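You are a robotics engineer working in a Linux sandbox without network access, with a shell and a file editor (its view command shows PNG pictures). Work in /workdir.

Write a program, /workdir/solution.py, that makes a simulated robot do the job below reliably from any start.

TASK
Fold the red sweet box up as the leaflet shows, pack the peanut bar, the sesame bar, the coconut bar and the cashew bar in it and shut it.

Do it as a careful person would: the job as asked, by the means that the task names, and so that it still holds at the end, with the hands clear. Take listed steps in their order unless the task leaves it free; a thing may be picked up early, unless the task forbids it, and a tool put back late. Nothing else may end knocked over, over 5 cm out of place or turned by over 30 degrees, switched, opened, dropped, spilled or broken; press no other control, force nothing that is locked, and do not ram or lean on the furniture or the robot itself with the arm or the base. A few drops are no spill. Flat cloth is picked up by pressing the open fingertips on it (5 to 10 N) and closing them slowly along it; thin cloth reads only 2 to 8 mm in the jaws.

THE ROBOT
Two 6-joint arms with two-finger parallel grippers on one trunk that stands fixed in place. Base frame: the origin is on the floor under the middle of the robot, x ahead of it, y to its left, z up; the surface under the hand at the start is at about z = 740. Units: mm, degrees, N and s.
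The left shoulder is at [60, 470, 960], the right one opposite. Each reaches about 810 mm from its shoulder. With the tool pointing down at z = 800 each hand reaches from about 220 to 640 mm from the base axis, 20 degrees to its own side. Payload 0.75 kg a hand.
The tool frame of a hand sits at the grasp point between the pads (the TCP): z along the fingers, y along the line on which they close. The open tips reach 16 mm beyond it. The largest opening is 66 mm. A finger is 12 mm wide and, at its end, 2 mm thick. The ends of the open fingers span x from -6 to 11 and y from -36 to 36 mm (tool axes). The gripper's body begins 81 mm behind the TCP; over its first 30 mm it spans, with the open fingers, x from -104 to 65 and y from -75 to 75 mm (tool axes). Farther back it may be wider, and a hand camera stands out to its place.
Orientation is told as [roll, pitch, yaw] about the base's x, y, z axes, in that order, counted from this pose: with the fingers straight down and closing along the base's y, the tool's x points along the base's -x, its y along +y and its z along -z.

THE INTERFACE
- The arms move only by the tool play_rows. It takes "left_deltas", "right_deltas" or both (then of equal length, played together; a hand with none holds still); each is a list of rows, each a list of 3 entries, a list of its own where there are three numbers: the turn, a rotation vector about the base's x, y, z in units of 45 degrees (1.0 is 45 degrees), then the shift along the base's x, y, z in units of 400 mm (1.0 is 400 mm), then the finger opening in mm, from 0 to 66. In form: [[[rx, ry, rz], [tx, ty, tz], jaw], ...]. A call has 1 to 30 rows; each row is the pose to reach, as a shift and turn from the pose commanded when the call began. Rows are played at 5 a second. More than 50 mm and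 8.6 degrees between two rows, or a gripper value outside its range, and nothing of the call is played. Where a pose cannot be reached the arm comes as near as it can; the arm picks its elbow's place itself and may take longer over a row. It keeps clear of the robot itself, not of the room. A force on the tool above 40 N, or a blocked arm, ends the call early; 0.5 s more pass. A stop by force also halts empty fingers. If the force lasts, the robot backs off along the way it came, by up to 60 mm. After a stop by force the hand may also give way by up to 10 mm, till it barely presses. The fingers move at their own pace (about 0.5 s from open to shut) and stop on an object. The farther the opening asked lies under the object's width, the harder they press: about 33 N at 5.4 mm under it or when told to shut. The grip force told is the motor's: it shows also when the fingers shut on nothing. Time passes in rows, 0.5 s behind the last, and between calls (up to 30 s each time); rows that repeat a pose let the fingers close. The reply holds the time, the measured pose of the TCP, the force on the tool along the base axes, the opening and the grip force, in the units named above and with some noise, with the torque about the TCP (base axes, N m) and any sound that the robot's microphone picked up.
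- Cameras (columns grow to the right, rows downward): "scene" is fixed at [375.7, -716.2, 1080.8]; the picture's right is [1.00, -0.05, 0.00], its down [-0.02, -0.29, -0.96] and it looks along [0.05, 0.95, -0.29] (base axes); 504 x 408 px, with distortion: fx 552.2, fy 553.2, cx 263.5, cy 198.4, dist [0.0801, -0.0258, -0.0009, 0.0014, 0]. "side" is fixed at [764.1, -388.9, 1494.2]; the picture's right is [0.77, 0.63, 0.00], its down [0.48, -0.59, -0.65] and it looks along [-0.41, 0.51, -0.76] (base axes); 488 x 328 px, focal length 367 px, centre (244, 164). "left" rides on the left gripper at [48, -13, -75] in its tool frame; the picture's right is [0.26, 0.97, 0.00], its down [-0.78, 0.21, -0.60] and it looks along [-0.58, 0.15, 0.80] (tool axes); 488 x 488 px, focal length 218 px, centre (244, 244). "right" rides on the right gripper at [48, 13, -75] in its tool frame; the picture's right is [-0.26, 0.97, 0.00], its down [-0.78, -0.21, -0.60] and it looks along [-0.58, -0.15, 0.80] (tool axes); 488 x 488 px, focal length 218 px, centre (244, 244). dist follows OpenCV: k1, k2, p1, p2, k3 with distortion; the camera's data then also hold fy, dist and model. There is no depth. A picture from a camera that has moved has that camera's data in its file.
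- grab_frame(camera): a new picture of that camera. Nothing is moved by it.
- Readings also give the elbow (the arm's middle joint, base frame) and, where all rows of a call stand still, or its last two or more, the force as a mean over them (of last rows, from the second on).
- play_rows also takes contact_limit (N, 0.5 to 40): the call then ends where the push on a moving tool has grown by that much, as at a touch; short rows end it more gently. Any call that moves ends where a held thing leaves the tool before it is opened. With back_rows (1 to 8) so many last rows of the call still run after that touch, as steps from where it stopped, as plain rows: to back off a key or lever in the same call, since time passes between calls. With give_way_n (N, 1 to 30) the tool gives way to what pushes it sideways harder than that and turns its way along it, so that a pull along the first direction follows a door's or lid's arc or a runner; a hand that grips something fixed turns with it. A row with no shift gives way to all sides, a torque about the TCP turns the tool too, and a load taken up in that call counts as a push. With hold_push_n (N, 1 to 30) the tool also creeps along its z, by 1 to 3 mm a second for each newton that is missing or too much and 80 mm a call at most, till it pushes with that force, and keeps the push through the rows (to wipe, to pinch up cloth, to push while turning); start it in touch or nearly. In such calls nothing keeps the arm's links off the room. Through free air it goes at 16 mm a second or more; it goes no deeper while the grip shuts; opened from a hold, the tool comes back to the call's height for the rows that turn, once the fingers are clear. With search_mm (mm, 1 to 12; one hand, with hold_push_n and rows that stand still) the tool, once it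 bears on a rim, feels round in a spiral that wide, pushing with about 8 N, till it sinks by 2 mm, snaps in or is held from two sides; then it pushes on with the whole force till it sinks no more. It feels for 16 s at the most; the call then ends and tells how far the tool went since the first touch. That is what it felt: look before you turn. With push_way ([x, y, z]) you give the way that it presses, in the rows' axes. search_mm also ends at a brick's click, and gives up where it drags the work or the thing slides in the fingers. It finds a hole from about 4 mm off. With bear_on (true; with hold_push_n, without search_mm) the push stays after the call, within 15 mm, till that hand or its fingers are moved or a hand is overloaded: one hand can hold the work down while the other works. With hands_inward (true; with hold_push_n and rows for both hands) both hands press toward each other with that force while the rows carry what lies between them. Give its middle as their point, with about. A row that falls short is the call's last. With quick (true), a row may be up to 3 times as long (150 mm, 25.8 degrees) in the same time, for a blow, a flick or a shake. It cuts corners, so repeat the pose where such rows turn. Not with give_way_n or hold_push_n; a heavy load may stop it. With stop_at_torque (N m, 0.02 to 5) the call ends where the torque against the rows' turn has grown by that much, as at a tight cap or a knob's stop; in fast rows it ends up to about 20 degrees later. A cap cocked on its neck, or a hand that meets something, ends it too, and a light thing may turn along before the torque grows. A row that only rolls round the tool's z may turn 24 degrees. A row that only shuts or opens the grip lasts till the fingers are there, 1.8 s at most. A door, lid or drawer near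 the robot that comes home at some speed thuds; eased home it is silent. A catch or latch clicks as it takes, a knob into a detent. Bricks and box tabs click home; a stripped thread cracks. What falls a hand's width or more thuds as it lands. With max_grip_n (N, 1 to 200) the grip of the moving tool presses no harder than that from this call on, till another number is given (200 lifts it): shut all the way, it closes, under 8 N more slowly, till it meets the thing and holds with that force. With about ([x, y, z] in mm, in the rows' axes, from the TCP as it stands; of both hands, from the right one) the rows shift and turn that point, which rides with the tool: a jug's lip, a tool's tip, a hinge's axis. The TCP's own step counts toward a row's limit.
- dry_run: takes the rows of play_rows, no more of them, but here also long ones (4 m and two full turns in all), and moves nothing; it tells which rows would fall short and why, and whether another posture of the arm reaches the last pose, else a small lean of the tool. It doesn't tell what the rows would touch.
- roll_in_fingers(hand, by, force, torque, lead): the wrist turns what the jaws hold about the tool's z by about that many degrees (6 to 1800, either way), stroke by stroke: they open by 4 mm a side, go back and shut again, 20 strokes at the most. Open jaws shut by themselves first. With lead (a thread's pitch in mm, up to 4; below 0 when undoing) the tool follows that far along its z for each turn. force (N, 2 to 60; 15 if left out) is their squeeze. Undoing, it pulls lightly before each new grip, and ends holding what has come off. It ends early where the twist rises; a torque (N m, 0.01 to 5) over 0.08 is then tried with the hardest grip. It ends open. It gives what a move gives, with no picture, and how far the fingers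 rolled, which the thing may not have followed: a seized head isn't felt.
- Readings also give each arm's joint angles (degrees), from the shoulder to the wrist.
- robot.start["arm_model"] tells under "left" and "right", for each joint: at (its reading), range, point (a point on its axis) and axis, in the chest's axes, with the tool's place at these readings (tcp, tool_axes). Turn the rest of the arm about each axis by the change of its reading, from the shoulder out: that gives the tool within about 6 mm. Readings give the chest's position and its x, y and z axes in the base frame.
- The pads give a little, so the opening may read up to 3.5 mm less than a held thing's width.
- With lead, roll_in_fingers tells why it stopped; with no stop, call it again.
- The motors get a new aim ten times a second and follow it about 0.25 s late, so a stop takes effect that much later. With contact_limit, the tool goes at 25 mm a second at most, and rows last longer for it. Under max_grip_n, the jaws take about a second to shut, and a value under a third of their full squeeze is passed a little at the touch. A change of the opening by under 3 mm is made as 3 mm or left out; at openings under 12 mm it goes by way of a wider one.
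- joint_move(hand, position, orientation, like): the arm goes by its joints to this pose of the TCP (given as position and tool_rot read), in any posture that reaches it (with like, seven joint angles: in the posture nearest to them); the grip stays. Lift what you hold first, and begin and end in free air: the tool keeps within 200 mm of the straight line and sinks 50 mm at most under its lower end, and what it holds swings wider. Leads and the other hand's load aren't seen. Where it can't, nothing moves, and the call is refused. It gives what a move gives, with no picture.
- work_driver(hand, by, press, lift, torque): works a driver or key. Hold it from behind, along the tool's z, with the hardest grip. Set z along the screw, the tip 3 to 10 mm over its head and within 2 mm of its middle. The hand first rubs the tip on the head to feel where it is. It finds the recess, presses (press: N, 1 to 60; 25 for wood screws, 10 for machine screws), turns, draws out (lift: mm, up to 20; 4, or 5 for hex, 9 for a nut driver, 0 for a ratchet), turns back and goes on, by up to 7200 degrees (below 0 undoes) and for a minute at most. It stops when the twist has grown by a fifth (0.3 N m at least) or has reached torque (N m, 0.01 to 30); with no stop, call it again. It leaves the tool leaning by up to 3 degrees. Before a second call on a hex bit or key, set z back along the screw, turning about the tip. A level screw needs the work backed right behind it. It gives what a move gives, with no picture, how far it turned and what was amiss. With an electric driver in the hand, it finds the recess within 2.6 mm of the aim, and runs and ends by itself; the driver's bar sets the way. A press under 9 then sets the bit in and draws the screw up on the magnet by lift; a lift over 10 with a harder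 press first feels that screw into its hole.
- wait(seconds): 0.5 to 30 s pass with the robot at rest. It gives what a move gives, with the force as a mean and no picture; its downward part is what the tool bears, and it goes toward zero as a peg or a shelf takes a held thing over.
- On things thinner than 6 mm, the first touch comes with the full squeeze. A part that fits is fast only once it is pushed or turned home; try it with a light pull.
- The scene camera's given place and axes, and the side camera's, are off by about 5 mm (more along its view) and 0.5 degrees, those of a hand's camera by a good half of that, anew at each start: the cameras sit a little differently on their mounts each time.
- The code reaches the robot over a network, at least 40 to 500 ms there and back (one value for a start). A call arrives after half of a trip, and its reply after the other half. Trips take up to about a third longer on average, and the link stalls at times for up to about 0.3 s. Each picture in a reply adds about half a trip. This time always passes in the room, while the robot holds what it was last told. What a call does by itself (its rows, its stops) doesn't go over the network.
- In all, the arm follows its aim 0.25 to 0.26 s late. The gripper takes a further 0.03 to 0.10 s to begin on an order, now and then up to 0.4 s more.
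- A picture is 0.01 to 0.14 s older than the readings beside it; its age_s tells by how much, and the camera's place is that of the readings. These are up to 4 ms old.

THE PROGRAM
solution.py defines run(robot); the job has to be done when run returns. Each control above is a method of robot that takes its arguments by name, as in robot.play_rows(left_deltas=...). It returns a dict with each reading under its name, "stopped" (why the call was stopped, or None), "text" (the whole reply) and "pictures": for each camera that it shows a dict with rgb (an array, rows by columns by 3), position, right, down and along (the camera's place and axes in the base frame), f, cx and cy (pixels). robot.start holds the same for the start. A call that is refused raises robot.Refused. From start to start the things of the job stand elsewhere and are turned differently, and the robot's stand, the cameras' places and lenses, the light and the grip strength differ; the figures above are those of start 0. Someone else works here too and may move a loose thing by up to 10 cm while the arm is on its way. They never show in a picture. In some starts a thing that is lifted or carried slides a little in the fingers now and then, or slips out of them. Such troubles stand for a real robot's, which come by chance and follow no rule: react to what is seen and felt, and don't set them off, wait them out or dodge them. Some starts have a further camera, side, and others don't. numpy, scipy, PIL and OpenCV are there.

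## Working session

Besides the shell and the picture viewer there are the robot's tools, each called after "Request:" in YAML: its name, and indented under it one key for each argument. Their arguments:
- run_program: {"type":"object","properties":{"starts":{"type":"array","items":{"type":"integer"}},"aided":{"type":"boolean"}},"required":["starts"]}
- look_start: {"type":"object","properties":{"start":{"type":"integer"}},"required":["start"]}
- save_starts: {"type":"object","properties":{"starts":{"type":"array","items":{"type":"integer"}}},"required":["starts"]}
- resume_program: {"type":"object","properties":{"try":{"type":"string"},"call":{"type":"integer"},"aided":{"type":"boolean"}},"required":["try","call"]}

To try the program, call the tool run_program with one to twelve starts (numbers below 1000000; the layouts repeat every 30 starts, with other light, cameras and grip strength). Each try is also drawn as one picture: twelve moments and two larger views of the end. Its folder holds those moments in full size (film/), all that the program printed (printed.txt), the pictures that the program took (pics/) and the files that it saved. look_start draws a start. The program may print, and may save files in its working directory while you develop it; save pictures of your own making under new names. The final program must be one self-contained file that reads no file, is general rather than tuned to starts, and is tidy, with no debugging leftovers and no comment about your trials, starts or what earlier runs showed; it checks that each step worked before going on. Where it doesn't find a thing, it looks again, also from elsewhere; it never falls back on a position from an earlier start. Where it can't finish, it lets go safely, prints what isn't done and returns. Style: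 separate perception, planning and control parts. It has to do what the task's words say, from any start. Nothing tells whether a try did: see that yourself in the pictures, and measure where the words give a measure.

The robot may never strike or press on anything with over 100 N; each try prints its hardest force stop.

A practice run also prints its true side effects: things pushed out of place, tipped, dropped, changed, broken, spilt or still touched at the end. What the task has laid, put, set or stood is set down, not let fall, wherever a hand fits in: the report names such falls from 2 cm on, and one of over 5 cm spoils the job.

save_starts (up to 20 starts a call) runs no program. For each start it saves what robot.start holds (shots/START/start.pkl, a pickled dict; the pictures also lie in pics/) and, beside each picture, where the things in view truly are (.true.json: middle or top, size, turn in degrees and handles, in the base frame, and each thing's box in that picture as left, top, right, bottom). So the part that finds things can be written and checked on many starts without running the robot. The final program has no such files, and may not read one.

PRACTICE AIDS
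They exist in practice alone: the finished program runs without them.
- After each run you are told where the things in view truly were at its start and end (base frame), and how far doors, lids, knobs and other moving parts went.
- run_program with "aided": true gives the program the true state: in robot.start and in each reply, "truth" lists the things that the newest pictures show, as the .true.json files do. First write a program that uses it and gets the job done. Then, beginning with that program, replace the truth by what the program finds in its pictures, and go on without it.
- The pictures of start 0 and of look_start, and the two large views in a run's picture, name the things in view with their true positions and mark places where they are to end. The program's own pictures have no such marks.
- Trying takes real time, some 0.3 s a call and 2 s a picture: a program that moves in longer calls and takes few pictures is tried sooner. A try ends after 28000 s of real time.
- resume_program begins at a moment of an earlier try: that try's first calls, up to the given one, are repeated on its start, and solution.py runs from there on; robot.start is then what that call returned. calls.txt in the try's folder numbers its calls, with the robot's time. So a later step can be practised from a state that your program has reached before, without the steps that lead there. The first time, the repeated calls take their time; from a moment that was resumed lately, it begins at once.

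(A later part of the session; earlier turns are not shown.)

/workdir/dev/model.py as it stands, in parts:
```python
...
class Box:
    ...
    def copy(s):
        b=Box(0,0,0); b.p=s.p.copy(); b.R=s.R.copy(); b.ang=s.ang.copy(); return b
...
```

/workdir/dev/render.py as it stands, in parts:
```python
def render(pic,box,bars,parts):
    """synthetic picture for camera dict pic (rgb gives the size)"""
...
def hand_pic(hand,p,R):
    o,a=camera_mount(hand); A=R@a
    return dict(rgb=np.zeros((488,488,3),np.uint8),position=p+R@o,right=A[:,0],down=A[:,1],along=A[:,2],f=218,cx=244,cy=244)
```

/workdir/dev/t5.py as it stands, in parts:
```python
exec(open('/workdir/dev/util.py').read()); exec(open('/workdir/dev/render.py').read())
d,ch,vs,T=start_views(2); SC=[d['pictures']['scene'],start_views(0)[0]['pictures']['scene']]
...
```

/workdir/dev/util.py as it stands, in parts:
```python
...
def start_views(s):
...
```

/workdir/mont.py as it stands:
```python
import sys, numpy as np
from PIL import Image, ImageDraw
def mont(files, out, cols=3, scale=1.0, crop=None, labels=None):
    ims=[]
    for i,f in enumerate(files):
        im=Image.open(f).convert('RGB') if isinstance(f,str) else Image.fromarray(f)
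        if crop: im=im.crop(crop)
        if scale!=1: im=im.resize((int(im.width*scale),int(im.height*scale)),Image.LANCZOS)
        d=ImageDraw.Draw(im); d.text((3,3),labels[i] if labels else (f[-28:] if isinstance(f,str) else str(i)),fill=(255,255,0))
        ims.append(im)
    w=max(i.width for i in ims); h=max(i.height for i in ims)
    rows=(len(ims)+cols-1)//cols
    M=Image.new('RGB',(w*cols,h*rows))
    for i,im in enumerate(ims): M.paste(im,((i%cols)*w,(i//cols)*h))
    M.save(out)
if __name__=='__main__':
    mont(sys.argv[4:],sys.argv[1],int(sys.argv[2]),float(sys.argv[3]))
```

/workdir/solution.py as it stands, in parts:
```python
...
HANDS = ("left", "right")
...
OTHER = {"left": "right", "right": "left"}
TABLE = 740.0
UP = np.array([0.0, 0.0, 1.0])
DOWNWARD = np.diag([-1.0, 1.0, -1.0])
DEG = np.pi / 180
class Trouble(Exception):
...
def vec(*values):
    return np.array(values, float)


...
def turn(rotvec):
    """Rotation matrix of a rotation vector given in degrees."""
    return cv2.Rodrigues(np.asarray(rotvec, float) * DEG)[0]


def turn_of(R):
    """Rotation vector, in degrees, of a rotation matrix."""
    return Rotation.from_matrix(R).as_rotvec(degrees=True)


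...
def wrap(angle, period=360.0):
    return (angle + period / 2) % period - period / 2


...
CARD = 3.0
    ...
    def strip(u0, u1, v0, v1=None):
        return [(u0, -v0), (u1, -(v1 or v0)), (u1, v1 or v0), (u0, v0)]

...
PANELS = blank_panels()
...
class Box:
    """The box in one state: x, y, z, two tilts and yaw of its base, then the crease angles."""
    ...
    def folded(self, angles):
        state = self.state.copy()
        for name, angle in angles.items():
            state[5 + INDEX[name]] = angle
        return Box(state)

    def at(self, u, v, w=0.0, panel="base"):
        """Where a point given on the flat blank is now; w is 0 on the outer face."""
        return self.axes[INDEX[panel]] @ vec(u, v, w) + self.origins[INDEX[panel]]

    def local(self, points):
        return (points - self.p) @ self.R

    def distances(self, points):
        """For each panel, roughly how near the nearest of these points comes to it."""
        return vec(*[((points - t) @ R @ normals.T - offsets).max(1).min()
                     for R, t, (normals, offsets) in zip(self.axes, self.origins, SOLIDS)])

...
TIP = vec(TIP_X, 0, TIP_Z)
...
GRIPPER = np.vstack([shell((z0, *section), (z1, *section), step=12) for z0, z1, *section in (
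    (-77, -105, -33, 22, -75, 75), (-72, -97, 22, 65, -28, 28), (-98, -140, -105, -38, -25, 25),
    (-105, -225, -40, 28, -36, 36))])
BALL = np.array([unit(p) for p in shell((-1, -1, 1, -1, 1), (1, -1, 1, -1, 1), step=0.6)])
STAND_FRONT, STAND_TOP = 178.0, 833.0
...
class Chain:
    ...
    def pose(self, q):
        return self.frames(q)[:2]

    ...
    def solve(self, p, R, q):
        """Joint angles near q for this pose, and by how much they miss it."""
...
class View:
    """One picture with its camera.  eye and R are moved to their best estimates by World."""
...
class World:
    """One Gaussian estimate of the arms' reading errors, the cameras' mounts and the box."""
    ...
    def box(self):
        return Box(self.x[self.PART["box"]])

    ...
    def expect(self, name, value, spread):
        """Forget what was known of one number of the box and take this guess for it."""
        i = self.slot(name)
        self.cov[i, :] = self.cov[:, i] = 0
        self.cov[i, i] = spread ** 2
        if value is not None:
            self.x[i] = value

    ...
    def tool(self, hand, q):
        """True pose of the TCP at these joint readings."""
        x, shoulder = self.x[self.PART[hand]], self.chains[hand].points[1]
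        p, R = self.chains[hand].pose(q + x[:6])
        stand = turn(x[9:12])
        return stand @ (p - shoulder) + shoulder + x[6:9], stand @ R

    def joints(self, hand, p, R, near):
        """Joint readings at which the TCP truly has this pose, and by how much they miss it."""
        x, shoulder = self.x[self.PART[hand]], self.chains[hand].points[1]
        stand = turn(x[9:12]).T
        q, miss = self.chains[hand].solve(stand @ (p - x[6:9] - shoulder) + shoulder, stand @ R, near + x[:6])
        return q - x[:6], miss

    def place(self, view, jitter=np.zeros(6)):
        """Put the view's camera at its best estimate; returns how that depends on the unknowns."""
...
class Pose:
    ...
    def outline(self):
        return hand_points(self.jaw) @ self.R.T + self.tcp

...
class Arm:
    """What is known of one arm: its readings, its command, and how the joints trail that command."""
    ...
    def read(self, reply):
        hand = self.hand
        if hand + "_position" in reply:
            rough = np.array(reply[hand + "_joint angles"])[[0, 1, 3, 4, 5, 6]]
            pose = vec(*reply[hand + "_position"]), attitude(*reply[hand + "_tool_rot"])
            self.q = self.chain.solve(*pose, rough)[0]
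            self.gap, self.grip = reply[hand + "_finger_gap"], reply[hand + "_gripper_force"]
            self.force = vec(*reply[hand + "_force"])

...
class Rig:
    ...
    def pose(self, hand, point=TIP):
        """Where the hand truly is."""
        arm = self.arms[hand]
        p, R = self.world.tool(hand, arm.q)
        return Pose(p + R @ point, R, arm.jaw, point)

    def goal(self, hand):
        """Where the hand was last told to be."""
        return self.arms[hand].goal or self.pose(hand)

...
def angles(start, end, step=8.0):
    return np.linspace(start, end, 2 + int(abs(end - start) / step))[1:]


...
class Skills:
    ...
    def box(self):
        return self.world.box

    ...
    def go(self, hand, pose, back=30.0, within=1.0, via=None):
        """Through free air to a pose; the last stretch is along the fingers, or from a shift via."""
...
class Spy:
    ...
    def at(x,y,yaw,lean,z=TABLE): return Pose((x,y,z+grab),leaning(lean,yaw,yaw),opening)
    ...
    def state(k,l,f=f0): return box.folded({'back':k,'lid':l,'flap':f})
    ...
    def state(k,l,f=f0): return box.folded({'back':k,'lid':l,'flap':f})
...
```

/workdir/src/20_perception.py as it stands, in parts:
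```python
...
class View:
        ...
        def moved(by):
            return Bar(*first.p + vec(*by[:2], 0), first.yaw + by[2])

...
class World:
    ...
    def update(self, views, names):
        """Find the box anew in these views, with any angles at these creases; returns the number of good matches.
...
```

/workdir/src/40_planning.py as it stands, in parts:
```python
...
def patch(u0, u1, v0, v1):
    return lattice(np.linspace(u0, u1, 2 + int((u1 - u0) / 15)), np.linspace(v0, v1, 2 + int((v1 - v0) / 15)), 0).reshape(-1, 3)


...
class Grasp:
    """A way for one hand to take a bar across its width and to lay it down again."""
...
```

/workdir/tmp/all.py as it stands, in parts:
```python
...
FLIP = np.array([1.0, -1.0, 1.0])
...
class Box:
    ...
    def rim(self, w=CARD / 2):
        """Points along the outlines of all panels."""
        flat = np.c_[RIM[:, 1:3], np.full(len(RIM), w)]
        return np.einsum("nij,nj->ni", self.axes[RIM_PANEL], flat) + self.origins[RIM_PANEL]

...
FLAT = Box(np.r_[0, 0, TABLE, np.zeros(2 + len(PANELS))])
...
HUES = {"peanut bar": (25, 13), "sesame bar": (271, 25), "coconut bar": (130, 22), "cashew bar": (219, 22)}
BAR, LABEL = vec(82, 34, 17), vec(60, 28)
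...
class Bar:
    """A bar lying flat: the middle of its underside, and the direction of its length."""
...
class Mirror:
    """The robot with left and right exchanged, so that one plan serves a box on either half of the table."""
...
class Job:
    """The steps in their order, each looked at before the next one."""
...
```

```bash
cd /workdir && cat src/70_job.py; cat dev/dbg.py dev/fake.py dev/util.py dev/render.py dev/see.py
```

```text
class Skills(Folds):
    """Adds the handling of the bars, which are soft and are gripped lightly."""

    def hover(self, name, goal):
        """Bring a hand over a bar and see it from there; returns the grasp and where the bar is."""
        bar = self.bars.pop(name)
        try:
            for _ in range(3):
                hands = sorted(HANDS, key=lambda hand: -SIGN[hand] * (bar.p[1] - self.box.p[1]))
                grasp = next(filter(None, (best_grasp(self.world, hand, bar, goal, self.room()) for hand in hands)), None)
                if not grasp:
                    raise Trouble(f"no hand can take the {name}")
                self.bars[name] = bar
                self.travel(grasp.hand, grasp.taking(bar).shifted(45 * UP), within=4)
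                del self.bars[name]
                found = find_bar([self.rig.view(grasp.hand), self.rig.view("scene")], name, bar)
                if not found:
                    raise Trouble(f"the {name} is not where it was")
                if found.off(bar) < 15:
                    return grasp, Bar(*found.p, bar.yaw + wrap(found.yaw - bar.yaw, 180))
                bar = found
            raise Trouble(f"the {name} does not lie still")
        finally:
            self.bars[name] = bar

    def has_bar(self, hand):
        return abs(self.rig.arms[hand].gap - BAR[1]) < 6

    def lay_down(self, hand, pose):
        self.rig.move({hand: pose.shifted(3 * UP)}, 20, within=1.2)
        self.follow(hand, [pose.but(push=-3 * UP)], step=3)
        opened = pose.but(jaw=BAR[1] + 7, load=None)
        self.rig.move({hand: [opened] * 3 + [opened.shifted(60 * UP)]}, 20, max_grip_n=200)

    def move_bar(self, name, goal):
        """Take a bar and lay it down; goal() tells where, as the box is then seen."""
        rig = self.rig
        grasp, bar = self.hover(name, goal())
        hand, take, held = grasp.hand, grasp.taking(bar), grasp.holding(bar)
        rig.move({hand: [take.shifted(18 * UP), take]}, 15, within=2)
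        if rig.pose(hand).at[2] > take.at[2] + 5:
            raise Trouble(f"the fingers do not get down beside the {name}")
        rig.move({hand: [take.but(jaw=0)] * 7}, free=False, max_grip_n=5)
        if not self.has_bar(hand):
            raise Trouble(f"the fingers missed the {name}")
        del self.bars[name]
        above = UP * (56 if goal().p[2] > TABLE else 28)
        try:
            rig.move({hand: held.shifted(26 * UP)}, 15)
            self.travel(hand, grasp.laying(goal()).shifted(above), within=4)
        except Trouble:
            if self.has_bar(hand):
                self.travel(hand, held.shifted(26 * UP))
                self.lay_down(hand, held)
            raise
        if not self.has_bar(hand):
            raise Trouble(f"the {name} slipped from the fingers")
        views = [rig.view(hand), rig.view("scene")]
        carried = Bar(*rig.pose(hand).at - grasp.HEIGHT * UP, goal().yaw)
        found = find_bar(views[:1], name, carried, 0.25)
        slid = carried.R[:, 0] * (carried.R[:, 0] @ (found.p - carried.p) if found and found.off(carried) < 30 else 0)
        self.world.update(views, [])
        place = grasp.laying(goal()).shifted(-slid)
        if place.shifted(above).off(rig.goal(hand)) > 6:
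            self.travel(hand, place.shifted(above), within=4)
        self.lay_down(hand, place)
        self.bars[name] = goal()

    def park(self, name, area):
        """Lay a bar on bare table outside the work area."""
        others = [bar.outline()[:, :2] for other, bar in self.bars.items() if other != name]
        bar = self.bars[name]
        hand = "left" if bar.p[1] > self.box.p[1] else "right"
        for spot in parking_spots(bar, (area, self.cluttered, np.vstack([area[:1], *others])), (24, 12, 36)):
            if best_grasp(self.world, hand, bar, spot, self.room()):
                return self.move_bar(name, lambda: spot)
        raise Trouble(f"there is no room to put the {name} aside")


# ======================================================================= the job

class Job:
    """The steps in their order, each looked at before the next one."""

    SLOTS = (62, -62, 21, -21)

    def __init__(self, robot):
        self.skills = Skills(Rig(robot))
        self.places, self.to_do = [], ["fold the box", "pack the four bars", "shut the lid"]

    @property
    def box(self):
        return self.skills.box

    def attempt(self, action, *arguments):
        """Run an action; if it goes wrong, let go.  Tells whether it ran to its end."""
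        try:
            action(*arguments)
            return True
        except Trouble as trouble:
            print(f"Trouble in {action.__name__}: {trouble}")
            self.skills.let_go()
            return False

    def achieve(self, least, action, *arguments, watch=()):
        """Repeat an action, a little more strongly each time, until the creases are seen at these angles or more."""
        def short():
            return [name for name, angle in least.items() if self.box[name] < angle]

        creases, more = [*least, *watch], 0
        for _ in range(5):
            if not short() or more > 2:
                break
            self.make_ready()
            more += self.attempt(action, *arguments, more)
            self.skills.look(creases)
            if short():
                self.skills.look(creases, thorough=True)
        if short():
            raise Trouble("these creases do not stay folded: " + ", ".join(short()))

    def make_ready(self):
        """Get the bars out of the way and the box to its place, also when someone has moved either."""
        skills, place = self.skills, self.places[0]
        for _ in range(14):
            box = self.box
            area = work_area(box, self.places)
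            near = cKDTree(area)
            in_the_way = [name for name, bar in skills.bars.items() if box["back"] < 25
                          and near.query(bar.outline()[:, :2])[0].min() < 11]
            off = np.abs(np.r_[box.p[:2] - place[:2], wrap(box.yaw - place[2])])
            if in_the_way:
                skills.let_go()
                if not self.attempt(skills.park, in_the_way[0], area):
                    skills.survey()
            elif (off > ((20, 40, 8) if box["right side"] > 60 else (12, 30, 5))).any():
                skills.let_go()
                self.attempt(skills.carry if box["right side"] > 60 else skills.drag, place)
            else:
                return
            skills.look()
        raise Trouble("the box cannot be brought to a place where it can be folded")

    def fold(self):
        skills, y = self.skills, max(self.box.p[1] + 40, -85)
        self.places = [vec(338, y, 0), vec(398, y, -83)]
        self.achieve({"left side": 7, "right side": 7}, skills.break_edges)
        for hand in ("right", "left"):
            self.achieve({hand + " side": 78}, skills.raise_side, hand, watch=(hand + " front ear", hand + " back ear"))
        for hand in HANDS:
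            self.achieve({hand + " front ear": 62, hand + " back ear": 62}, skills.fold_ears, hand)
        del self.places[0]
        self.achieve({"front": 7}, skills.tip_base)
        self.achieve({"inner": 30}, skills.crease_inner_wall, watch=("front",))
        self.achieve({"front": 42}, skills.raise_front, watch=("inner",))
        self.achieve({"front": 82}, skills.lock_front, watch=("top", "inner"))
        for name, angle in (("front", 89.3), ("top", 86), ("inner", 93), ("left side", 89), ("right side", 89),
                            ("left front ear", 89.5), ("right front ear", 89.5)):
            skills.world.expect(name, angle, 1)
        self.achieve({"back": 32}, skills.raise_back, watch=("lid", "flap"))
        for side in HANDS:
            self.achieve({side + " wing": 50}, skills.fold_wing, side, watch=("back", "lid"))
            self.achieve({side + " wing": 88}, skills.double_wing, side, watch=("back", "lid"))
        self.achieve({"flap": 48}, skills.fold_flap, watch=("back", "lid"))

    def packed(self):
        """The bars that were last seen inside the box, with their places across it."""
        spots = {name: self.box.local(self.skills.bars[name].p) for name in self.skills.seen}
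        return {name: v for name, (u, v, w) in spots.items() if abs(u) < 45 and abs(v) < 88 and w < 25}

    def pack(self):
        skills = self.skills
        for _ in range(12):
            packed = self.packed()
            loose = [name for name in HUES if name not in packed]
            if not loose:
                return
            if loose[0] not in skills.bars:
                skills.survey()
                if loose[0] not in skills.bars:
                    raise Trouble(f"the {loose[0]} is not to be seen")
                continue
            self.make_ready()
            v = max(self.SLOTS, key=lambda slot: min([30] + [abs(slot - other) for other in packed.values()]))
            moved = self.attempt(skills.move_bar, loose[0], lambda: Bar(*self.box.at(1.6, v, CARD), self.box.yaw))
            skills.look(("back", "lid"))
            if not moved or not set(self.packed()) >= {loose[0], *packed}:
                skills.survey()
        raise Trouble("not all bars could be laid in the box")

    def run(self):
        self.skills.get_bearings()
        for part in (self.fold, self.pack, self.shut):
            part()
            del self.to_do[0]

    def shut(self):
        self.achieve({"back": 83, "lid": 83}, self.skills.shut_lid)


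def run(robot):
    rig = Rig(robot)
    place = find_blank([rig.view(name, robot.start["pictures"][name]) for name in ("scene", *HANDS)])
    job = Job(Mirror(robot) if place and place[1] > 0 else robot)
    try:
        job.run()
        print("The box is folded, packed and shut.")
    except Trouble as trouble:
        print(f"Giving up, because {trouble}. Not done: {', '.join(job.to_do)}.")
        try:
            job.skills.let_go()
        except Trouble as further:
            print(f"A hand could not draw back: {further}")
import pickle,time,traceback
np.set_printoptions(precision=1,suppress=True,linewidth=220)
def log(*a): open('out.txt','a').write(' '.join(f'{x:.1f}' if isinstance(x,float) else str(x) for x in a)+'\n')
SHORT={'front wall':'front','wall top':'top','inner wall':'inner','back wall':'back','lid flap':'flap','left lid wing':'left wing','right lid wing':'right wing'}
class Spy:
    """wraps robot: counts calls, keeps truth, logs odd lines"""
    def __init__(s,robot,n=0): s.r=robot; s.start=robot.start; s.Refused=robot.Refused; s.n=n; s.T={}; s.fresh=set(); s.note(robot.start); s.views=[]
    def note(s,r):
        s.fresh=set()
        for t in r.get('truth') or []:
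            n=t['name'].replace('red sweet box','').strip(); n=SHORT.get(n,n) or 'box'; s.T[n]=t; s.fresh.add(n)
    def __getattr__(s,k):
        def f(**a):
            r=getattr(s.r,k)(**a); s.n+=1; s.note(r)
            ex=[l for l in r['text'].split('\n') if not l.startswith(('time_s','left_','right_','chest','left joints allow','right joints allow','taken','stops so far'))]
            if ex or r['stopped']: log('  !call',s.n,'stopped',r['stopped'],ex)
            return r
        return f
    def tr(s,only=None):
        t=' '.join(f"{''.join(w[0] for w in n.split()) if ' ' in n else n}:{s.T[n]['now']:.1f}" for n in PANELS if n in s.fresh and abs(s.T[n].get('now',0))>0.5 and (only is None or n in only))
        if 'box' in s.fresh: b=s.T['box']; t+=f" box{np.int32(b['centre'])} y{wrap(b['yaw']+90):.0f}"+(f" TILT{b['tilt']}" if b['tilt'] else '')
        return t
def show(rig,tag='',hands=HANDS):
    s=''
    for h in hands:
        g=rig.goal(h); p=rig.pose(h,g.point); s+=f" {h[0]}{rig.world.box.local(p.at)} e{(p.at-g.at)@rig.world.box.R} f{np.int32(rig.arms[h].force@rig.world.box.R)} g{rig.arms[h].gap:.0f}"
    log(rig.robot.n,tag,s,rig.robot.tr())
def checkpoint(rig,name):
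    pickle.dump((rig.robot.n,{k:v for k,v in rig.__dict__.items() if k not in('robot','reply','world','arms','holds')},rig.world.x,rig.world.cov,{h:dict(a.__dict__,chain=a.chain.__dict__,goal=a.goal and a.goal.__dict__) for h,a in rig.arms.items()}),open(name+'.ck','wb'))
    log('CHECKPOINT',name,rig.robot.n)
def restore(robot,data):
    n,d,x,cov,arms=pickle.loads(data); rig=Rig.__new__(Rig); rig.__dict__.update(d); rig.holds={}; rig.robot=Spy(robot,n); rig.reply=robot.start; rig.arms={}
    for h,a in arms.items():
        A=Arm.__new__(Arm); A.__dict__.update(a); A.chain=Chain.__new__(Chain); A.chain.__dict__.update(a['chain']); A.goal=a['goal'] and Pose(**a['goal']); rig.arms[h]=A
        if 'trail' in a:
            A.offset=np.zeros(6); p,R=A.aim(A.q); pc,Rc=A.chain.pose(A.q+A.trail[:,0]); A.offset=np.r_[pc-p,turn_of(Rc@R.T)]; A.friction=A.trail[:,1].copy(); A.doubt=A.trail_cov; del A.trail,A.trail_cov
    rig.holds={h:a.goal for h,a in rig.arms.items() if a.goal and a.goal.push.any()}
    rig.world=World({h:a.chain for h,a in rig.arms.items()}); rig.world.x=x; rig.world.cov=cov
    return rig
_view=Rig.view
def _logged_view(rig,name,picture=None):
    v=_view(rig,name,picture); r=rig.robot
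    pickle.dump(dict(name=name,pic=dict(rgb=v.rgb,position=v.told_eye,right=v.told_R[:,0],down=v.told_R[:,1],along=v.told_R[:,2],f=v.focal[0],fy=v.focal[1],cx=v.centre[0]+.5,cy=v.centre[1]+.5,dist=v.dist),q=v.q,gap=v.gap,x=rig.world.x,cov=rig.world.cov,T={n:r.T[n] for n in r.fresh},n=r.n,qs={h:(a.q,a.gap) for h,a in rig.arms.items()},chains={h:a.chain.__dict__ for h,a in rig.arms.items()}),open('views.pkl','ab'))
    return v
Rig.view=_logged_view
def calibrate(rig):
    W=rig.world; vs=[rig.view(n,p) for n,p in rig.robot.start['pictures'].items()]
    x,y,yaw=find_blank(vs)
    for n,val,sp in (('x',x,15),('y',y,15),('yaw',yaw,4)): W.expect(n,val,sp)
    W.absorb([v for v in vs if v.name not in HANDS],(10,6,3))
    W.absorb([v for v in vs if v.name in HANDS],(24,16,10,6,3,3),fingers=True)
    c=W.box.p
    for (dx,dy,z),(r,p,y) in (((-20,150,870),(40,0,0)),((-30,130,830),(20,-15,-35)),((-20,150,800),(45,10,25))):
        rig.move({h:Pose((c[0]+dx,c[1]+s*dy,z),attitude(-s*r,p,s*y),66) for h,s in SIGN.items()})
        log('cal',W.absorb([rig.view(h) for h in HANDS],(12,8,5,3,3),fingers=True),W.box.state[:6]); show(rig)
_call=Rig.call
def _logged_call(rig,control,**a):
    ok=_call(rig,control,**a); rec={'n':rig.robot.n,'ok':ok,'stopped':rig.reply['stopped']}
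    for h,A in rig.arms.items():
        if h+'_torque' in rig.reply:
            rec[h]=dict(q=A.q,cmd=A.chain.solve(*A.command,A.q)[0],w=np.r_[rig.reply[h+'_force'],rig.reply[h+'_torque']],J=A.chain.jacobian(A.q),lean=A.lean.copy(),trail=np.c_[A.offset,A.friction],moved=h+'_deltas' in a)
    pickle.dump(rec,open('states.pkl','ab')); return ok
Rig.call=_logged_call
_play=Rig._play
def _checked_play(rig,rows,free,options):
    W=rig.world; B=W.box; msg=''
    for h,ps in rows.items():
        q=rig.arms[h].q; worst={}; q4=999; o=OTHER[h]
        for k,p in enumerate(ps):
            q,miss=W.joints(h,p.tcp,p.R,q); q4=min(q4,abs(q[4])); P=p.outline()
            if k%2 and k!=len(ps)-1: continue
            d={'stand':np.maximum(P[:,0]-STAND_FRONT,P[:,2]-STAND_TOP).min()-10,'table':P[-len(GRIPPER):,2].min()-TABLE-22,'hand':cKDTree((rows[o][k] if o in rows else rig.goal(o)).outline()).query(P,distance_upper_bound=80)[0].min()-25,'leaflet':(605+0.55*(P[:,2]-TABLE)-P[:,0]).min()-5}
            if free and k>2: d.update({n:x+1.4 for n,x in zip(PANELS,B.distances(P))})
            for n,x in d.items(): worst[n]=min(worst.get(n,1e9),x)
            worst['limit']=min(worst.get('limit',1e9),np.minimum(q-W.chains[h].limits[0],W.chains[h].limits[1]-q).min()-6)
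        bad={n:round(float(x)) for n,x in worst.items() if x<0}
        if q4<15: bad['q4']=round(q4)
        if bad: msg+=f' {h} {bad}'
    if msg: log('   ? call',rig.robot.n+1,msg)
    return _play(rig,rows,free,options)
Rig._play=_checked_play
def _note(S,tag): show(S.rig,str(tag),[h for h in HANDS if not (S.rig.goal(h).push[2]<-15 and S.rig.goal(h).jaw==0)])
Skills.note=_note
def _look(S,cams=('side',),expect={}):
    rig=S.rig; W=rig.world
    for n,a in expect.items(): W.expect(n,a,1)
    if type(rig.robot.r).__name__=='Fake': return
    vs=[]; seen=set()
    for c in cams: vs.append(rig.view(c)); seen|=rig.robot.fresh
    rig.robot.fresh=seen
    for n in PANELS:
        if n!='base' and n in seen: W.expect(n,rig.robot.T[n]['now'],0.3)
        elif n in expect: log('   not seen:',n); W.expect(n,None,6)
    for n,sp in (('x',4),('y',4),('yaw',1.5)): W.expect(n,None,sp)
    g=W.absorb(vs,(14,8,5,3,3)); log(rig.robot.n,'look',cams,g,W.box.state[[0,1,5]],rig.robot.tr())
Skills.look=_look
def snap(rig,*cams):
    if type(rig.robot.r).__name__!='Fake':
        for c in cams: rig.view(c)
"""python3 dev/fake.py experiment.py x y yaw : kinematics only"""
exec(open('/workdir/dev/util.py').read())
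exec(open('/workdir/dev/dbg.py').read())
def log(*a): print(*[f'{x:.1f}' if isinstance(x,float) else x for x in a])
Arm.give=lambda *a:2*np.eye(3); Rig.call=_call; Skills.note=lambda S,t: print('  -',t,*[f"{h[0]}{np.int32(S.rig.arms[h].q)}" for h in HANDS])
Arm.learn=lambda *a:None; Arm.WEIGHT=0; Arm.FRICTION=np.zeros(6); Arm.STIFFNESS=np.ones(6)*1e9; Arm.read=lambda s,r:None; Arm.gap=66; Arm.grip=0
class Fake:
    fake=1; Refused=RuntimeError
    def __init__(s): s.start=start_views(2)[0]; s.rows=0
    def play_rows(s,**a):
        for h in HANDS:
            if h+'_deltas' in a:
                A=s.rig.arms[h]; D=a[h+'_deltas']; s.rows+=len(D); R0=turn(-45*vec(*D[-1][0]))@A.command[1]; p0=A.command[0]-400*vec(*D[-1][1]); pp,Rp=p0,R0
                for r,t,j in D:
                    p,R=p0+400*vec(*t),turn(45*vec(*r))@R0; A.q=A.chain.solve(p,R,A.q)[0]
                    if np.linalg.norm(p-pp)>48 or np.linalg.norm(turn_of(R@Rp.T))>8.4: print('   LONG ROW')
                    pp,Rp=p,R
                A.gap=D[-1][2]
        return dict(stopped=None,text='time_s')
    def wait(s,**a): return dict(stopped=None,text='time_s')
_init=Arm.__init__
def init(s,hand,chain,reply): s.q=chain.at.copy(); s.force=np.zeros(3); _init(s,hand,chain,reply)
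Arm.__init__=init
F=Fake(); rig=F.rig=Rig(Spy(F)); CK=None
for n,v in zip(('x','y','yaw'),sys.argv[2:]): rig.world.expect(n,float(v),1)
checkpoint=lambda *a:None; calibrate=lambda *a:None
exec(open(sys.argv[1]).read()); t=time.time(); experiment(rig); print('calls',rig.robot.n,'rows',F.rows,'cpu %.0f'%(time.time()-t))
import sys,pickle,glob,json,time,os
sys.path.insert(0,'/workdir')
from mont import mont
for _f in sorted(glob.glob('/workdir/src/[0-8]*.py')): exec(compile(open(_f).read(),_f,'exec'))
np.set_printoptions(precision=2,suppress=True,linewidth=220)
K6=[0,1,3,4,5,6]
def draw(box,v,scale=1,gamma=0.8):
    im=cv2.resize((255*(v.rgb/255.)**gamma).astype(np.uint8),None,fx=scale,fy=scale).copy(); k=RIM[:,0].astype(int)
    n=box.axes[k][:,:,2]; P=np.einsum('nij,nj->ni',box.axes[k][:,:,:2],RIM[:,1:3])+box.origins[k]; P=P+n*CARD*(((v.eye-P)*n).sum(1)>0)[:,None]
    vis=(box.first_hit(v.eye,P-v.eye)[1]>1-2/np.linalg.norm(P-v.eye,axis=1))&((P-v.eye)@v.R[:,2]>20)
    for p in (v.project(P[vis])+.5)*scale-.5: cv2.circle(im,(int(round(p[0])),int(round(p[1]))),max(0,int(scale)-1),(0,255,255),-1)
    return im
def start_views(s):
    d=pickle.load(open(f'/workdir/shots/{s}/start.pkl','rb'))
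    ch={h:Chain(d['arm_model'][h],d['chest position'],d['chest axes']) for h in HANDS}
    vs=[View(n,p) for n,p in d['pictures'].items()]
    for v in vs:
        if v.name in HANDS:
            o,a=camera_mount(v.name); R=v.told_R@a.T; v.q=ch[v.name].solve(v.told_eye-R@o,R,ch[v.name].at)[0]; v.gap=66
    T={}
    for f in glob.glob(f'/workdir/shots/{s}/pics/*.true.json'):
        for t in json.load(open(f))['things']: T[t['name']]=t
    return d,ch,vs,T
def load_views(d):
    out=[]
    with open(d+'/views.pkl','rb') as f:
        while True:
            try: out.append(pickle.load(f))
            except EOFError: return out
def revive(r):
    ch={}
    for h,c in r['chains'].items(): ch[h]=Chain.__new__(Chain); ch[h].__dict__.update(c)
    W=World(ch); W.x=r['x'].copy(); W.cov=r['cov'].copy(); v=View(r['name'],r['pic']); v.q=r['q']; v.gap=r['gap']; W.place(v)
    for h,(q,g) in r['qs'].items(): v.cover(W.parts(h,q,g)[:2 if h==v.name else None])
    return W,v
def last_run(): return sorted(glob.glob('/workdir/runs/*'))[-1]
def load_states(d):
    out=[]
    with open(d+'/states.pkl','rb') as f:
        while True:
            try: out.append(pickle.load(f))
            except EOFError: return out
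def render(pic,box,bars,parts):
    """synthetic picture for camera dict pic (rgb gives the size)"""
    v=View('x',pic); H,Wd=pic['rgb'].shape[:2]; im=np.zeros((H,Wd,3),np.float32); im[:]=(120,128,124); depth=np.full((H,Wd),np.inf)
    def cast(P,R,t,normals,offsets,colour):
        m=cv2.dilate(v.silhouette([P]),np.ones((5,5),np.uint8)); r,c=np.nonzero(m)
        if not len(r): return
        rays=v.rays(np.c_[c,r]); slope=rays@R@normals.T; slope[np.abs(slope)<1e-9]=1e-9
        T=(offsets-normals@((v.eye-t)@R))/slope; E=np.where(slope<0,T,-np.inf); enter=E.max(1); face=E.argmax(1); leave=np.where(slope>0,T,np.inf).min(1)
        h=(enter<leave)&(enter>0)&(enter<depth[r,c]); depth[r[h],c[h]]=enter[h]
        X=(v.eye+rays[h]*enter[h,None]-t)@R; im[r[h],c[h]]=colour(X,face[h])*(0.78+0.22*(normals@R.T)[face[h],2:])
    rim=box.rim()
    for i,(normals,offsets) in enumerate(SOLIDS):
        cut=np.array([CUT[RIM_PANEL==i][np.argmin(np.linalg.norm(RIM[RIM_PANEL==i][:,1:3]-(a+b)/2,axis=1))] for a,b in zip(OUTLINES[i],np.roll(OUTLINES[i],-1,0))]+[False]*2)
        cast(rim[RIM_PANEL==i],box.axes[i],box.origins[i],normals,offsets,lambda X,f:np.where(cut[f,None],vec(95,80,55),vec(175,70,68)))
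    for n,b in bars.items():
        col=cv2.cvtColor(np.float32([[[HUES[n][0],.75,170]]]),cv2.COLOR_HSV2RGB)[0,0]
        cast(b.outline(),b.R,b.p,np.vstack([np.eye(3),-np.eye(3)]),vec(41,17,17,41,17,0),lambda X,f:np.where(((f==2)&(np.abs(X[:,:2])<LABEL/2).all(1))[:,None],vec(225,225,225),col))
    im[v.silhouette(parts)>0]=28
    im=cv2.GaussianBlur(im,(0,0),.7)+np.random.normal(0,2,im.shape)
    return dict(pic,rgb=np.uint8(np.clip(im,0,255)))
def hand_pic(hand,p,R):
    o,a=camera_mount(hand); A=R@a
    return dict(rgb=np.zeros((488,488,3),np.uint8),position=p+R@o,right=A[:,0],down=A[:,1],along=A[:,2],f=218,cx=244,cy=244)
"""python3 dev/see.py run camera n1,n2.. [scale] [x0,y0,x1,y1] [draw]: montage of the views taken at/after these call numbers"""
exec(open('/workdir/dev/util.py').read())
d=last_run() if sys.argv[1]=='last' else glob.glob(f'/workdir/runs/{sys.argv[1]}_*')[0]
V=load_views(d); ims=[]; labs=[]; scale=float(sys.argv[4]) if len(sys.argv)>4 else 1
for cam in sys.argv[2].split(','):
    for n in sys.argv[3].split(','):
        r=min((r for r in V if r['name']==cam),key=lambda r:abs(r['n']-int(n))); W,v=revive(r)
        im=draw(W.box,v,scale) if 'draw' in sys.argv else cv2.resize((255*(v.rgb/255.)**0.75).astype(np.uint8),None,fx=scale,fy=scale,interpolation=cv2.INTER_CUBIC)
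        if len(sys.argv)>5 and ',' in sys.argv[5]:
            x0,y0,x1,y1=[int(float(a)*scale) for a in sys.argv[5].split(',')]; im=im[y0:y1,x0:x1]
        ims.append(np.ascontiguousarray(im)); labs.append(f"{cam} {r['n']}")
mont(ims,'/workdir/tmp/see.png',min(len(ims),max(1,1500//ims[0].shape[1])),labels=labs)
```

```bash
cd /workdir && cp dev/dbg.py dev/dbg_v1.py && cp dev/fake.py dev/fake_v1.py && cat > dev/dbg.py <<'EOF'
import pickle,time,traceback,base64
np.set_printoptions(precision=1,suppress=True,linewidth=220)
def log(*a): open('out.txt','a').write(' '.join(f'{x:.1f}' if isinstance(x,float) else str(x) for x in a)+'\n')
def print(*a): log('PRINT',*a)
SHORT={'front wall':'front','wall top':'top','inner wall':'inner','back wall':'back','lid flap':'flap','left lid wing':'left wing','right lid wing':'right wing'}
def ab(n): return ''.join(w[0] for w in n.split()) if ' ' in n else n
def swap(n): return ' '.join(OTHER.get(w,w) for w in n.split())
class D: spy=None; job=None; mirrored=False; k=0; skip=0; state=None; stop_at=None; save=True; override=None; t0=time.process_time(); verbose=True; stack=[]
class Stop(Exception): pass
class Spy:
    """wraps the real robot: counts calls, keeps truth, logs odd lines"""
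    def __init__(s,robot,n=0): s.r=robot; s.start=robot.start; s.Refused=robot.Refused; s.n=n; s.T={}; s.t=0; s.note(robot.start); D.spy=s
    def note(s,r):
        s.t=r.get('time_s',s.t)
        for t in r.get('truth') or []:
            n=t['name'].replace('red sweet box','').strip(); n=SHORT.get(n,n) or 'box'; s.T[n]=dict(t,n=s.n)
    def __getattr__(s,k):
        def f(**a):
            try: r=getattr(s.r,k)(**a)
            except s.Refused as e: s.n+=1; log('  !refused',s.n,str(e)[:200]); raise
            s.n+=1; s.note(r)
            ex=[l[:110] for l in r['text'].split('\n') if l and not l.startswith(('time_s','left_','right_','chest','left joints allow','right joints allow','taken','stops so far'))]
            if r['stopped'] and 'left the tool' in r['stopped'] and not any('ound' in l for l in ex): log('  !slip',s.n)
            elif ex or r['stopped']: log('  !call',s.n,'stopped',r['stopped'],ex)
            return r
        return f
def truth(since=None):
    """angles, box (x,y,yaw), bars, in the program's frame, from replies since this call"""
    s=D.spy; since=s.n if since is None else since; m=-1 if D.mirrored else 1; T={n:t for n,t in s.T.items() if t['n']>=since}
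    A={(swap(n) if D.mirrored else n):t['now'] for n,t in T.items() if n in PANELS and 'now' in t}
    b=T.get('box'); box=b and (b['centre'][0],m*b['centre'][1],m*wrap(b['yaw']+90),b.get('tilt'))
    return A,box,{n:(t['centre'][0],m*t['centre'][1],t['centre'][2],m*t['yaw'],t.get('tilt')) for n,t in T.items() if n in HUES}
def tr(since=None):
    A,b,_=truth(since); return ' '.join(f'{ab(n)}:{A[n]:.0f}' for n in PANELS if abs(A.get(n,0))>0.7)+(f' box({b[0]:.0f},{b[1]:.0f},{b[2]:.0f})'+(f' TILT{b[3]}' if b[3] else '') if b else '')
def compare(S,since,tag):
    A,b,bars=truth(since); B=S.box; s=''
    for n in list(PANELS)[1:]:
        if abs(B[n])>2 or abs(A.get(n,0))>2:
            e=B[n]-A[n] if n in A else 0
            if n in ('top','inner') and 'top' in A and 'inner' in A: e=(B.curl-A['top']-A['inner'])*(n=='inner')
            s+=f' {ab(n)}:{B[n]:.0f}'+(f'/{A[n]:.0f}'+'!'*int(abs(e)>6) if n in A else '')
    s+=f' box({B.p[0]:.0f},{B.p[1]:.0f},{B.yaw:.0f})'+(f'/({b[0]:.0f},{b[1]:.0f},{b[2]:.0f})' if b else '')
    for n,bar in S.bars.items():
        if n in bars:
            t=bars[n]; e=np.hypot(bar.p[0]-t[0],bar.p[1]-t[1]); a=wrap(bar.yaw-t[3],180)
            if e>6 or abs(a)>8 or t[4]: s+=f' {n[:4]}!{e:.0f}mm,{a:.0f}deg,tilt{t[4]}'
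    s+=''.join(f' {n[:4]}?' for n in HUES if n not in S.seen)
    log(D.spy.n,tag,s)
    if D.override:
        for n,a in A.items():
            if n!='base' and abs(B[n]-a)>D.override and not (n in('top','inner') and abs(B.curl-A.get('top',B['top'])-A.get('inner',B['inner']))<D.override): S.world.expect(n,a,1); log('   override',n)
def show(rig,tag=''):
    s=''; B=rig.world.box
    for h in HANDS:
        g=rig.goal(h); p=rig.pose(h,g.point)
        if h in rig.holds and not (g.push[2]<-15 and g.jaw==0 and np.linalg.norm(p.at-g.at)<4): s+=f" {h[0]}{np.int32(B.local(p.at))} e{np.int32(np.round((p.at-g.at)@B.R))} p{np.int32(g.push@B.R)} f{np.int32(rig.arms[h].force@B.R)} g{rig.arms[h].gap:.0f}"
    if D.verbose: log('   ',D.spy.n,tag,s,tr())
def around(cls,name):
    def deco(f):
        old=getattr(cls,name)
        def g(self,*a,**k): return f(lambda:old(self,*a,**k),self,*a,**k)
        g.__name__=name; setattr(cls,name,g)
    return deco
def plain(o):
    if isinstance(o,(Pose,Bar,Chain,Arm,World)): return ('@',type(o).__name__,plain(o.__dict__))
    if isinstance(o,dict): return {k:plain(v) for k,v in o.items()}
    return o
def unplain(o):
    if isinstance(o,tuple) and len(o)==3 and isinstance(o[0],str) and o[0]=='@':
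        C=globals()[o[1]]; x=C.__new__(C); x.__dict__.update(unplain(o[2])); return x
    if isinstance(o,dict): return {k:unplain(v) for k,v in o.items()}
    return o
def checkpoint(job):
    S=job.skills; r=S.rig
    if D.save: pickle.dump(plain(dict(n=D.spy.n,k=D.k,mirrored=D.mirrored,job={k:v for k,v in job.__dict__.items() if k!='skills'},skills={k:v for k,v in S.__dict__.items() if k not in('rig','world')},rig={k:v for k,v in r.__dict__.items() if k not in('robot','reply')})),open(f'{D.spy.n}.ck','wb'))
def apply_state(job,d):
    d=unplain(pickle.loads(d)); job.__dict__.update(d['job']); job.skills.__dict__.update(d['skills']); job.skills.rig.__dict__.update(d['rig']); job.skills.world=job.skills.rig.world
@around(Job,'__init__')
def _(go,job,robot): D.mirrored=isinstance(robot,Mirror); go(); D.job=job; log('mirrored',D.mirrored)
def stage(go,job,name):
    D.k+=1
    if D.k<D.skip: return
    if D.k==D.skip: apply_state(job,D.state)
    if D.stop_at and D.k>=D.stop_at: checkpoint(job); raise Stop()
    log(f'=== {D.k} {name} n={D.spy.n} t={D.spy.t:.0f} cpu={time.process_time()-D.t0:.0f}'); return go()
@around(Job,'achieve')
def _(go,job,least,action,*a,**k): return stage(go,job,action.__name__+' '+' '.join(map(str,a)))
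@around(Job,'pack')
def _(go,job): return stage(go,job,'pack')
@around(Job,'attempt')
def _(go,job,action,*a):
    checkpoint(job); log(D.spy.n,'>>',action.__name__,*[x for x in a if isinstance(x,(str,int)) or np.size(x)==3]); return go()
@around(Moves,'get_bearings')
def _(go,S):
    if D.skip: return
    go(); compare(S,0,'bearings'); log('  errors',S.world.x[:6],S.world.x[18:24])
@around(Moves,'look')
def _(go,S,creases=(),thorough=False):
    n=D.spy.n+1; go(); compare(S,n,f'look{"+"*thorough} m{D.matches}')
@around(Moves,'survey')
def _(go,S,views=None):
    go(); log(D.spy.n,'survey',{n[:4]:(int(b.p[0]),int(b.p[1]),int(b.p[2]),int(b.yaw)) for n,b in S.bars.items()})
    if D.save: pickle.dump(S.cluttered,open(f'clutter{D.spy.n}.pkl','wb'))
@around(World,'update')
def _(go,W,views,names):
    if D.save: pickle.dump(dict(n=D.spy.n,ids=[v.id for v in views],names=names,x=W.x,cov=W.cov),open('updates.pkl','ab'))
    D.matches=go(); return D.matches
@around(Moves,'dwell')
def _(go,S,seconds=7): go(); show(S.rig,'dwell')
@around(Moves,'drive')
def _(go,S,*a,**k): f=go(); show(S.rig,'drive'); return f
@around(Moves,'follow')
def _(go,S,*a,**k):
    go()
    if D.verbose>1 and not any(f.name=='drive' for f in traceback.extract_stack(limit=6)): show(S.rig,'follow')
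D.views=0
@around(Rig,'view')
def _(go,rig,name,picture=None):
    v=go(); v.id=D.views; D.views+=1
    if D.save and D.job: pickle.dump(dict(id=v.id,name=name,pic=dict(rgb=np.ascontiguousarray(v.rgb),position=v.told_eye,right=v.told_R[:,0],down=v.told_R[:,1],along=v.told_R[:,2],f=v.focal[0],fy=v.focal[1],cx=v.centre[0]+.5,cy=v.centre[1]+.5,dist=v.dist),q=v.q,gap=v.gap,x=rig.world.x,cov=rig.world.cov,T=truth(),n=D.spy.n,qs={h:(a.q,a.gap) for h,a in rig.arms.items()},bars=plain(D.job.skills.bars),chains={h:a.chain.__dict__ for h,a in rig.arms.items()}),open('views.pkl','ab'))
    return v
def check_rows(rig,rows,free):
    W=rig.world; B=W.box; msg=''; bars=[b.outline() for b in D.job.skills.bars.values()]; tree=cKDTree(np.vstack(bars+[BALL]))
    for h,ps in rows.items():
        q=rig.arms[h].q; worst={}; q4=999; o=OTHER[h]
        for k,p in enumerate(ps):
            q,miss=W.joints(h,p.tcp,p.R,q); q4=min(q4,abs(q[4]))
            if k%2 and k!=len(ps)-1: continue
            P=p.outline()
            d={'stand':np.maximum(P[:,0]-STAND_FRONT,P[:,2]-STAND_TOP).min()-8,'table':P[-len(GRIPPER):,2].min()-TABLE-10,'hand':cKDTree((rows[o][k] if o in rows else rig.goal(o)).outline()).query(P,distance_upper_bound=80)[0].min()-15,'leaflet':(605+0.55*(P[:,2]-TABLE)-P[:,0]).min()}
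            if p.jaw!=Grasp.OPENING and p.load is None and abs(p.jaw-BAR[1]-7)>.1: d['bar']=tree.query(P,distance_upper_bound=30)[0].min()-5
            if free and k>2: d.update({n:x+1.4 for n,x in zip(PANELS,B.distances(P))})
            for n,x in d.items(): worst[n]=min(worst.get(n,1e9),x)
            worst['limit']=min(worst.get('limit',1e9),np.minimum(q-W.chains[h].limits[0],W.chains[h].limits[1]-q).min()-4)
        bad={ab(n):round(float(x)) for n,x in worst.items() if x<-.5}
        if q4<12: bad['q4']=round(q4)
        if bad: msg+=f' {h} {bad}'
    if msg: log('   ? call',D.spy.n+1,[f.name for f in traceback.extract_stack() if f.name in vars(Folds) or f.name in vars(Moves) or f.name in vars(Skills)][-2:],msg)
_run=run
def run(robot):
    try:
        if CK:
            D.state=base64.b64decode(CK); d=pickle.loads(D.state); D.skip=d['k']; robot=Spy(robot,d['n'])
            if 'arm_model' not in robot.start: robot.start={**robot.start,**pickle.loads(base64.b64decode(MODEL))}
            job=Job(Mirror(robot) if d['mirrored'] else robot); apply_state(job,D.state); job.run(); log('DONE')
        else: _run(Spy(robot))
    except Stop: log('STOPPED as planned')
    except Exception: log(traceback.format_exc())
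    log(f'END n={D.spy.n} t={D.spy.t:.0f} cpu={time.process_time()-D.t0:.0f}')
EOF
cat > dev/fake.py <<'EOF'
"""python3 dev/fake.py starts [render] [v] [stop=k]: the whole program on a kinematic stand-in"""
exec(open('/workdir/dev/util.py').read())
import builtins
exec(compile(open('/workdir/dev/dbg.py').read(),'dbg','exec')); exec(open('/workdir/dev/render.py').read())
def log(*a): builtins.print(*[f'{x:.1f}' if isinstance(x,float) else x for x in a],flush=True)
CK=None; D.save=False; D.verbose=False; RENDER='render' in sys.argv
for a in sys.argv:
    if a.startswith('stop='): D.stop_at=int(a[5:])
Arm.give=lambda *a:2*np.eye(3); Arm.WEIGHT=0; Arm.FRICTION=np.zeros(6); Arm.STIFFNESS=np.ones(6)*1e9; Arm.learn=lambda *a:None
def mirror_box(b):
    s=b.state.copy(); s[[1,3,5]]*=-1
    return Box(s).folded({swap(n):b[n] for n in list(PANELS)[1:]})
def mirror_bar(b): return Bar(*FLIP*b.p,-b.yaw)
class Fake:
    class Refused(Exception): pass
    def __init__(s,n):
        d,s.ch,_,T=start_views(n); s.d=d; s.rows=0; s.t=0; s.pics=0; rng=np.random.default_rng(n); b=T['red sweet box']
        s.W=World(s.ch)
        if RENDER: s.W.x[:42]=rng.normal(size=42)*np.sqrt(np.diag(s.W.cov))[:42]*0.9
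        s.box=FLAT.moved(b['centre'][0]-3,b['centre'][1],wrap(b['yaw']+90)); s.bars={k:Bar(*T[k]['centre'][:2],TABLE,T[k]['yaw']) for k in HUES}
        s.q={h:c.at.copy() for h,c in s.ch.items()}; s.cmd={h:c.pose(c.at) for h,c in s.ch.items()}; s.gap={h:66. for h in HANDS}; s.held={}
        s.start={**d,**s.reply()}
        s.start['pictures']={c:s.picture(c) for c in ('scene',*HANDS)} if RENDER else d['pictures']
    def reply(s):
        r=dict(stopped=None,text='time_s',time_s=s.t,pictures={})
        for h in HANDS:
            p,R=s.ch[h].pose(s.q[h]); r.update({h+'_position':list(p),h+'_tool_rot':list(Rotation.from_matrix(R@DOWNWARD.T).as_euler('xyz',degrees=True)),h+'_force':[0,0,0],h+'_joint angles':list(np.insert(s.q[h],2,0)),h+'_finger_gap':s.gap[h],h+'_gripper_force':0})
        r['truth']=[dict(name=n,now=s.box[n]) for n in list(PANELS)[1:]]+[dict(name='red sweet box',centre=s.box.p,yaw=s.box.yaw-90)]+[dict(name=n,centre=b.p,yaw=b.yaw) for n,b in s.bars.items()]
        return r
    def picture(s,c):
        s.pics+=1; told=hand_pic(c,*s.ch[c].pose(s.q[c])) if c in HANDS else s.d['pictures'][c]
        if not RENDER: return dict(told,rgb=np.zeros((16,16,3),np.uint8))
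        v=View(c,told); v.q=s.q.get(c); s.W.place(v)
        parts=[p for h in HANDS for p in s.W.parts(h,s.q[h],s.gap[h])[:2 if h==c else None]]
        return dict(told,rgb=render(dict(told,position=v.eye,right=v.R[:,0],down=v.R[:,1],along=v.R[:,2]),s.box,s.bars,parts)['rgb'])
    def grab_frame(s,camera): s.t+=.4; return dict(s.reply(),pictures={camera:s.picture(camera)})
    def wait(s,seconds): s.t+=seconds; return s.reply()
    def play_rows(s,max_grip_n=None,**a):
        n={len(v) for v in a.values()}; assert len(n)==1 and 0<max(n)<=30,n; s.rows+=max(n); s.t+=max(n)/5+.9; json.dumps(a)
        for h in HANDS:
            p0,R0=pp,Rp=s.cmd[h]
            for r,t,j in a.get(h+'_deltas',[]):
                p,R=p0+400*vec(*t),turn(45*vec(*r))@R0; s.q[h],miss=s.ch[h].solve(p,R,s.q[h]); assert 0<=j<=66,j; assert miss<4,miss
                assert np.linalg.norm(p-pp)<49.5 and np.linalg.norm(turn_of(R@Rp.T))<8.55
                pp,Rp=s.cmd[h]=p,R; P,A=s.W.tool(h,s.q[h])
                if h not in s.held and j<BAR[1]<s.gap[h]:
                    for k,b in s.bars.items():
                        if np.linalg.norm(P+A@TIP-b.p-7*UP)<14: s.held[h]=k,(b.p-P)@A,A.T@b.R
                if h in s.held:
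                    k,o,M=s.held[h]; M=A@M; b=s.bars[k]=Bar(*P+A@o,np.arctan2(M[1,0],M[0,0])/DEG)
                    if j>BAR[1]+3: del s.held[h]; log('   laid',k,b.p,round(b.yaw),'in box',s.box.local(b.p)); b.p[2]=TABLE+CARD*(abs(s.box.local(b.p)[:2])<(60,100)).all()
                s.gap[h]=33 if h in s.held else j
        return s.reply()
def mine(): return mirror_box(F.box) if D.mirrored else F.box
def set_mine(b): F.box=mirror_box(b) if D.mirrored else b
def my_bars(): return {n:mirror_bar(b) if D.mirrored else Bar(*b.p,b.yaw) for n,b in F.bars.items()}
@around(Moves,'suppose')
def _(go,S,angles): go(); set_mine(mine().folded({n:a+(np.random.normal()*1.5 if RENDER and a<80 else 0) for n,a in angles.items()}))
@around(World,'assume')
def _(go,W,box,names=(),shift=5):
    go()
    if traceback.extract_stack(limit=4)[-3].name in('drag','carry'): set_mine(mine().moved(*box.state[[0,1,5]]))
@around(Rig,'_play')
def _(go,rig,rows,free,options): check_rows(rig,rows,free); return go()
if not RENDER:
    def oracle(W,*a,**k): W.x[W.PART['box']]=mine().state; D.matches=99; return 99
    World.update=World.absorb=oracle
    def displaced(*a): return None
    def find_blank(views): return (mine() if D.job else F.box).state[[0,1,5]]
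    def find_bar(views,name,near=None,least=0): return my_bars()[name]
    def bare_table(views,P):
        b=mine(); ok=(abs(P[...,1]-b.p[1])<310)&(P[...,0]>215)&(P[...,0]<595)
        return ok&(cKDTree(np.vstack([b.rim(),patch(-140,240,-85,85)@b.R.T+b.p]+[x.outline() for x in my_bars().values()])).query(P)[0]>9)
    if 'v' not in sys.argv: compare=lambda *a:None
for n in map(int,sys.argv[1].split(',')):
    log('######## start',n); D.k=0; D.job=None; D.mirrored=False; D.t0=time.process_time(); F=Fake(n); run(F); log('rows',F.rows,'pictures',F.pics)
EOF
cat > build.sh <<'EOF'
#!/bin/bash
# build.sh "python settings" [checkpoint] : debug build;  build.sh clean : the plain program
cd /workdir
if [ "$1" = clean ]; then cat src/[0-8]*.py > solution.py; else
{ cat src/[0-8]*.py dev/dbg.py; if [ -n "$2" ]; then python3 - "$2" <<'P'
import base64,sys,pickle
print('CK=%r'%base64.b64encode(open(sys.argv[1],'rb').read()))
d=pickle.load(open('/workdir/shots/2/start.pkl','rb')); print('MODEL=%r'%base64.b64encode(pickle.dumps({k:d[k] for k in('arm_model','chest position','chest axes')})))
P
else echo "CK=None"; fi; echo "$1"; } > solution.py; fi; python3 -m py_compile solution.py
EOF
time python3 dev/fake.py 2 2>&1 | cut -c1-200 | head -150
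```

```text
######## start 2
Traceback (most recent call last):
  File "dbg", line 146, in run
  File "/workdir/src/70_job.py", line 204, in run
    job = Job(Mirror(robot) if place and place[1] > 0 else robot)
                               ^^^^^
ValueError: The truth value of an array with more than one element is ambiguous. Use a.any() or a.all()

END n=0 t=0 cpu=0
rows 0 pictures 0
real	0m1.600s
user	0m1.024s
sys	0m0.270s
```

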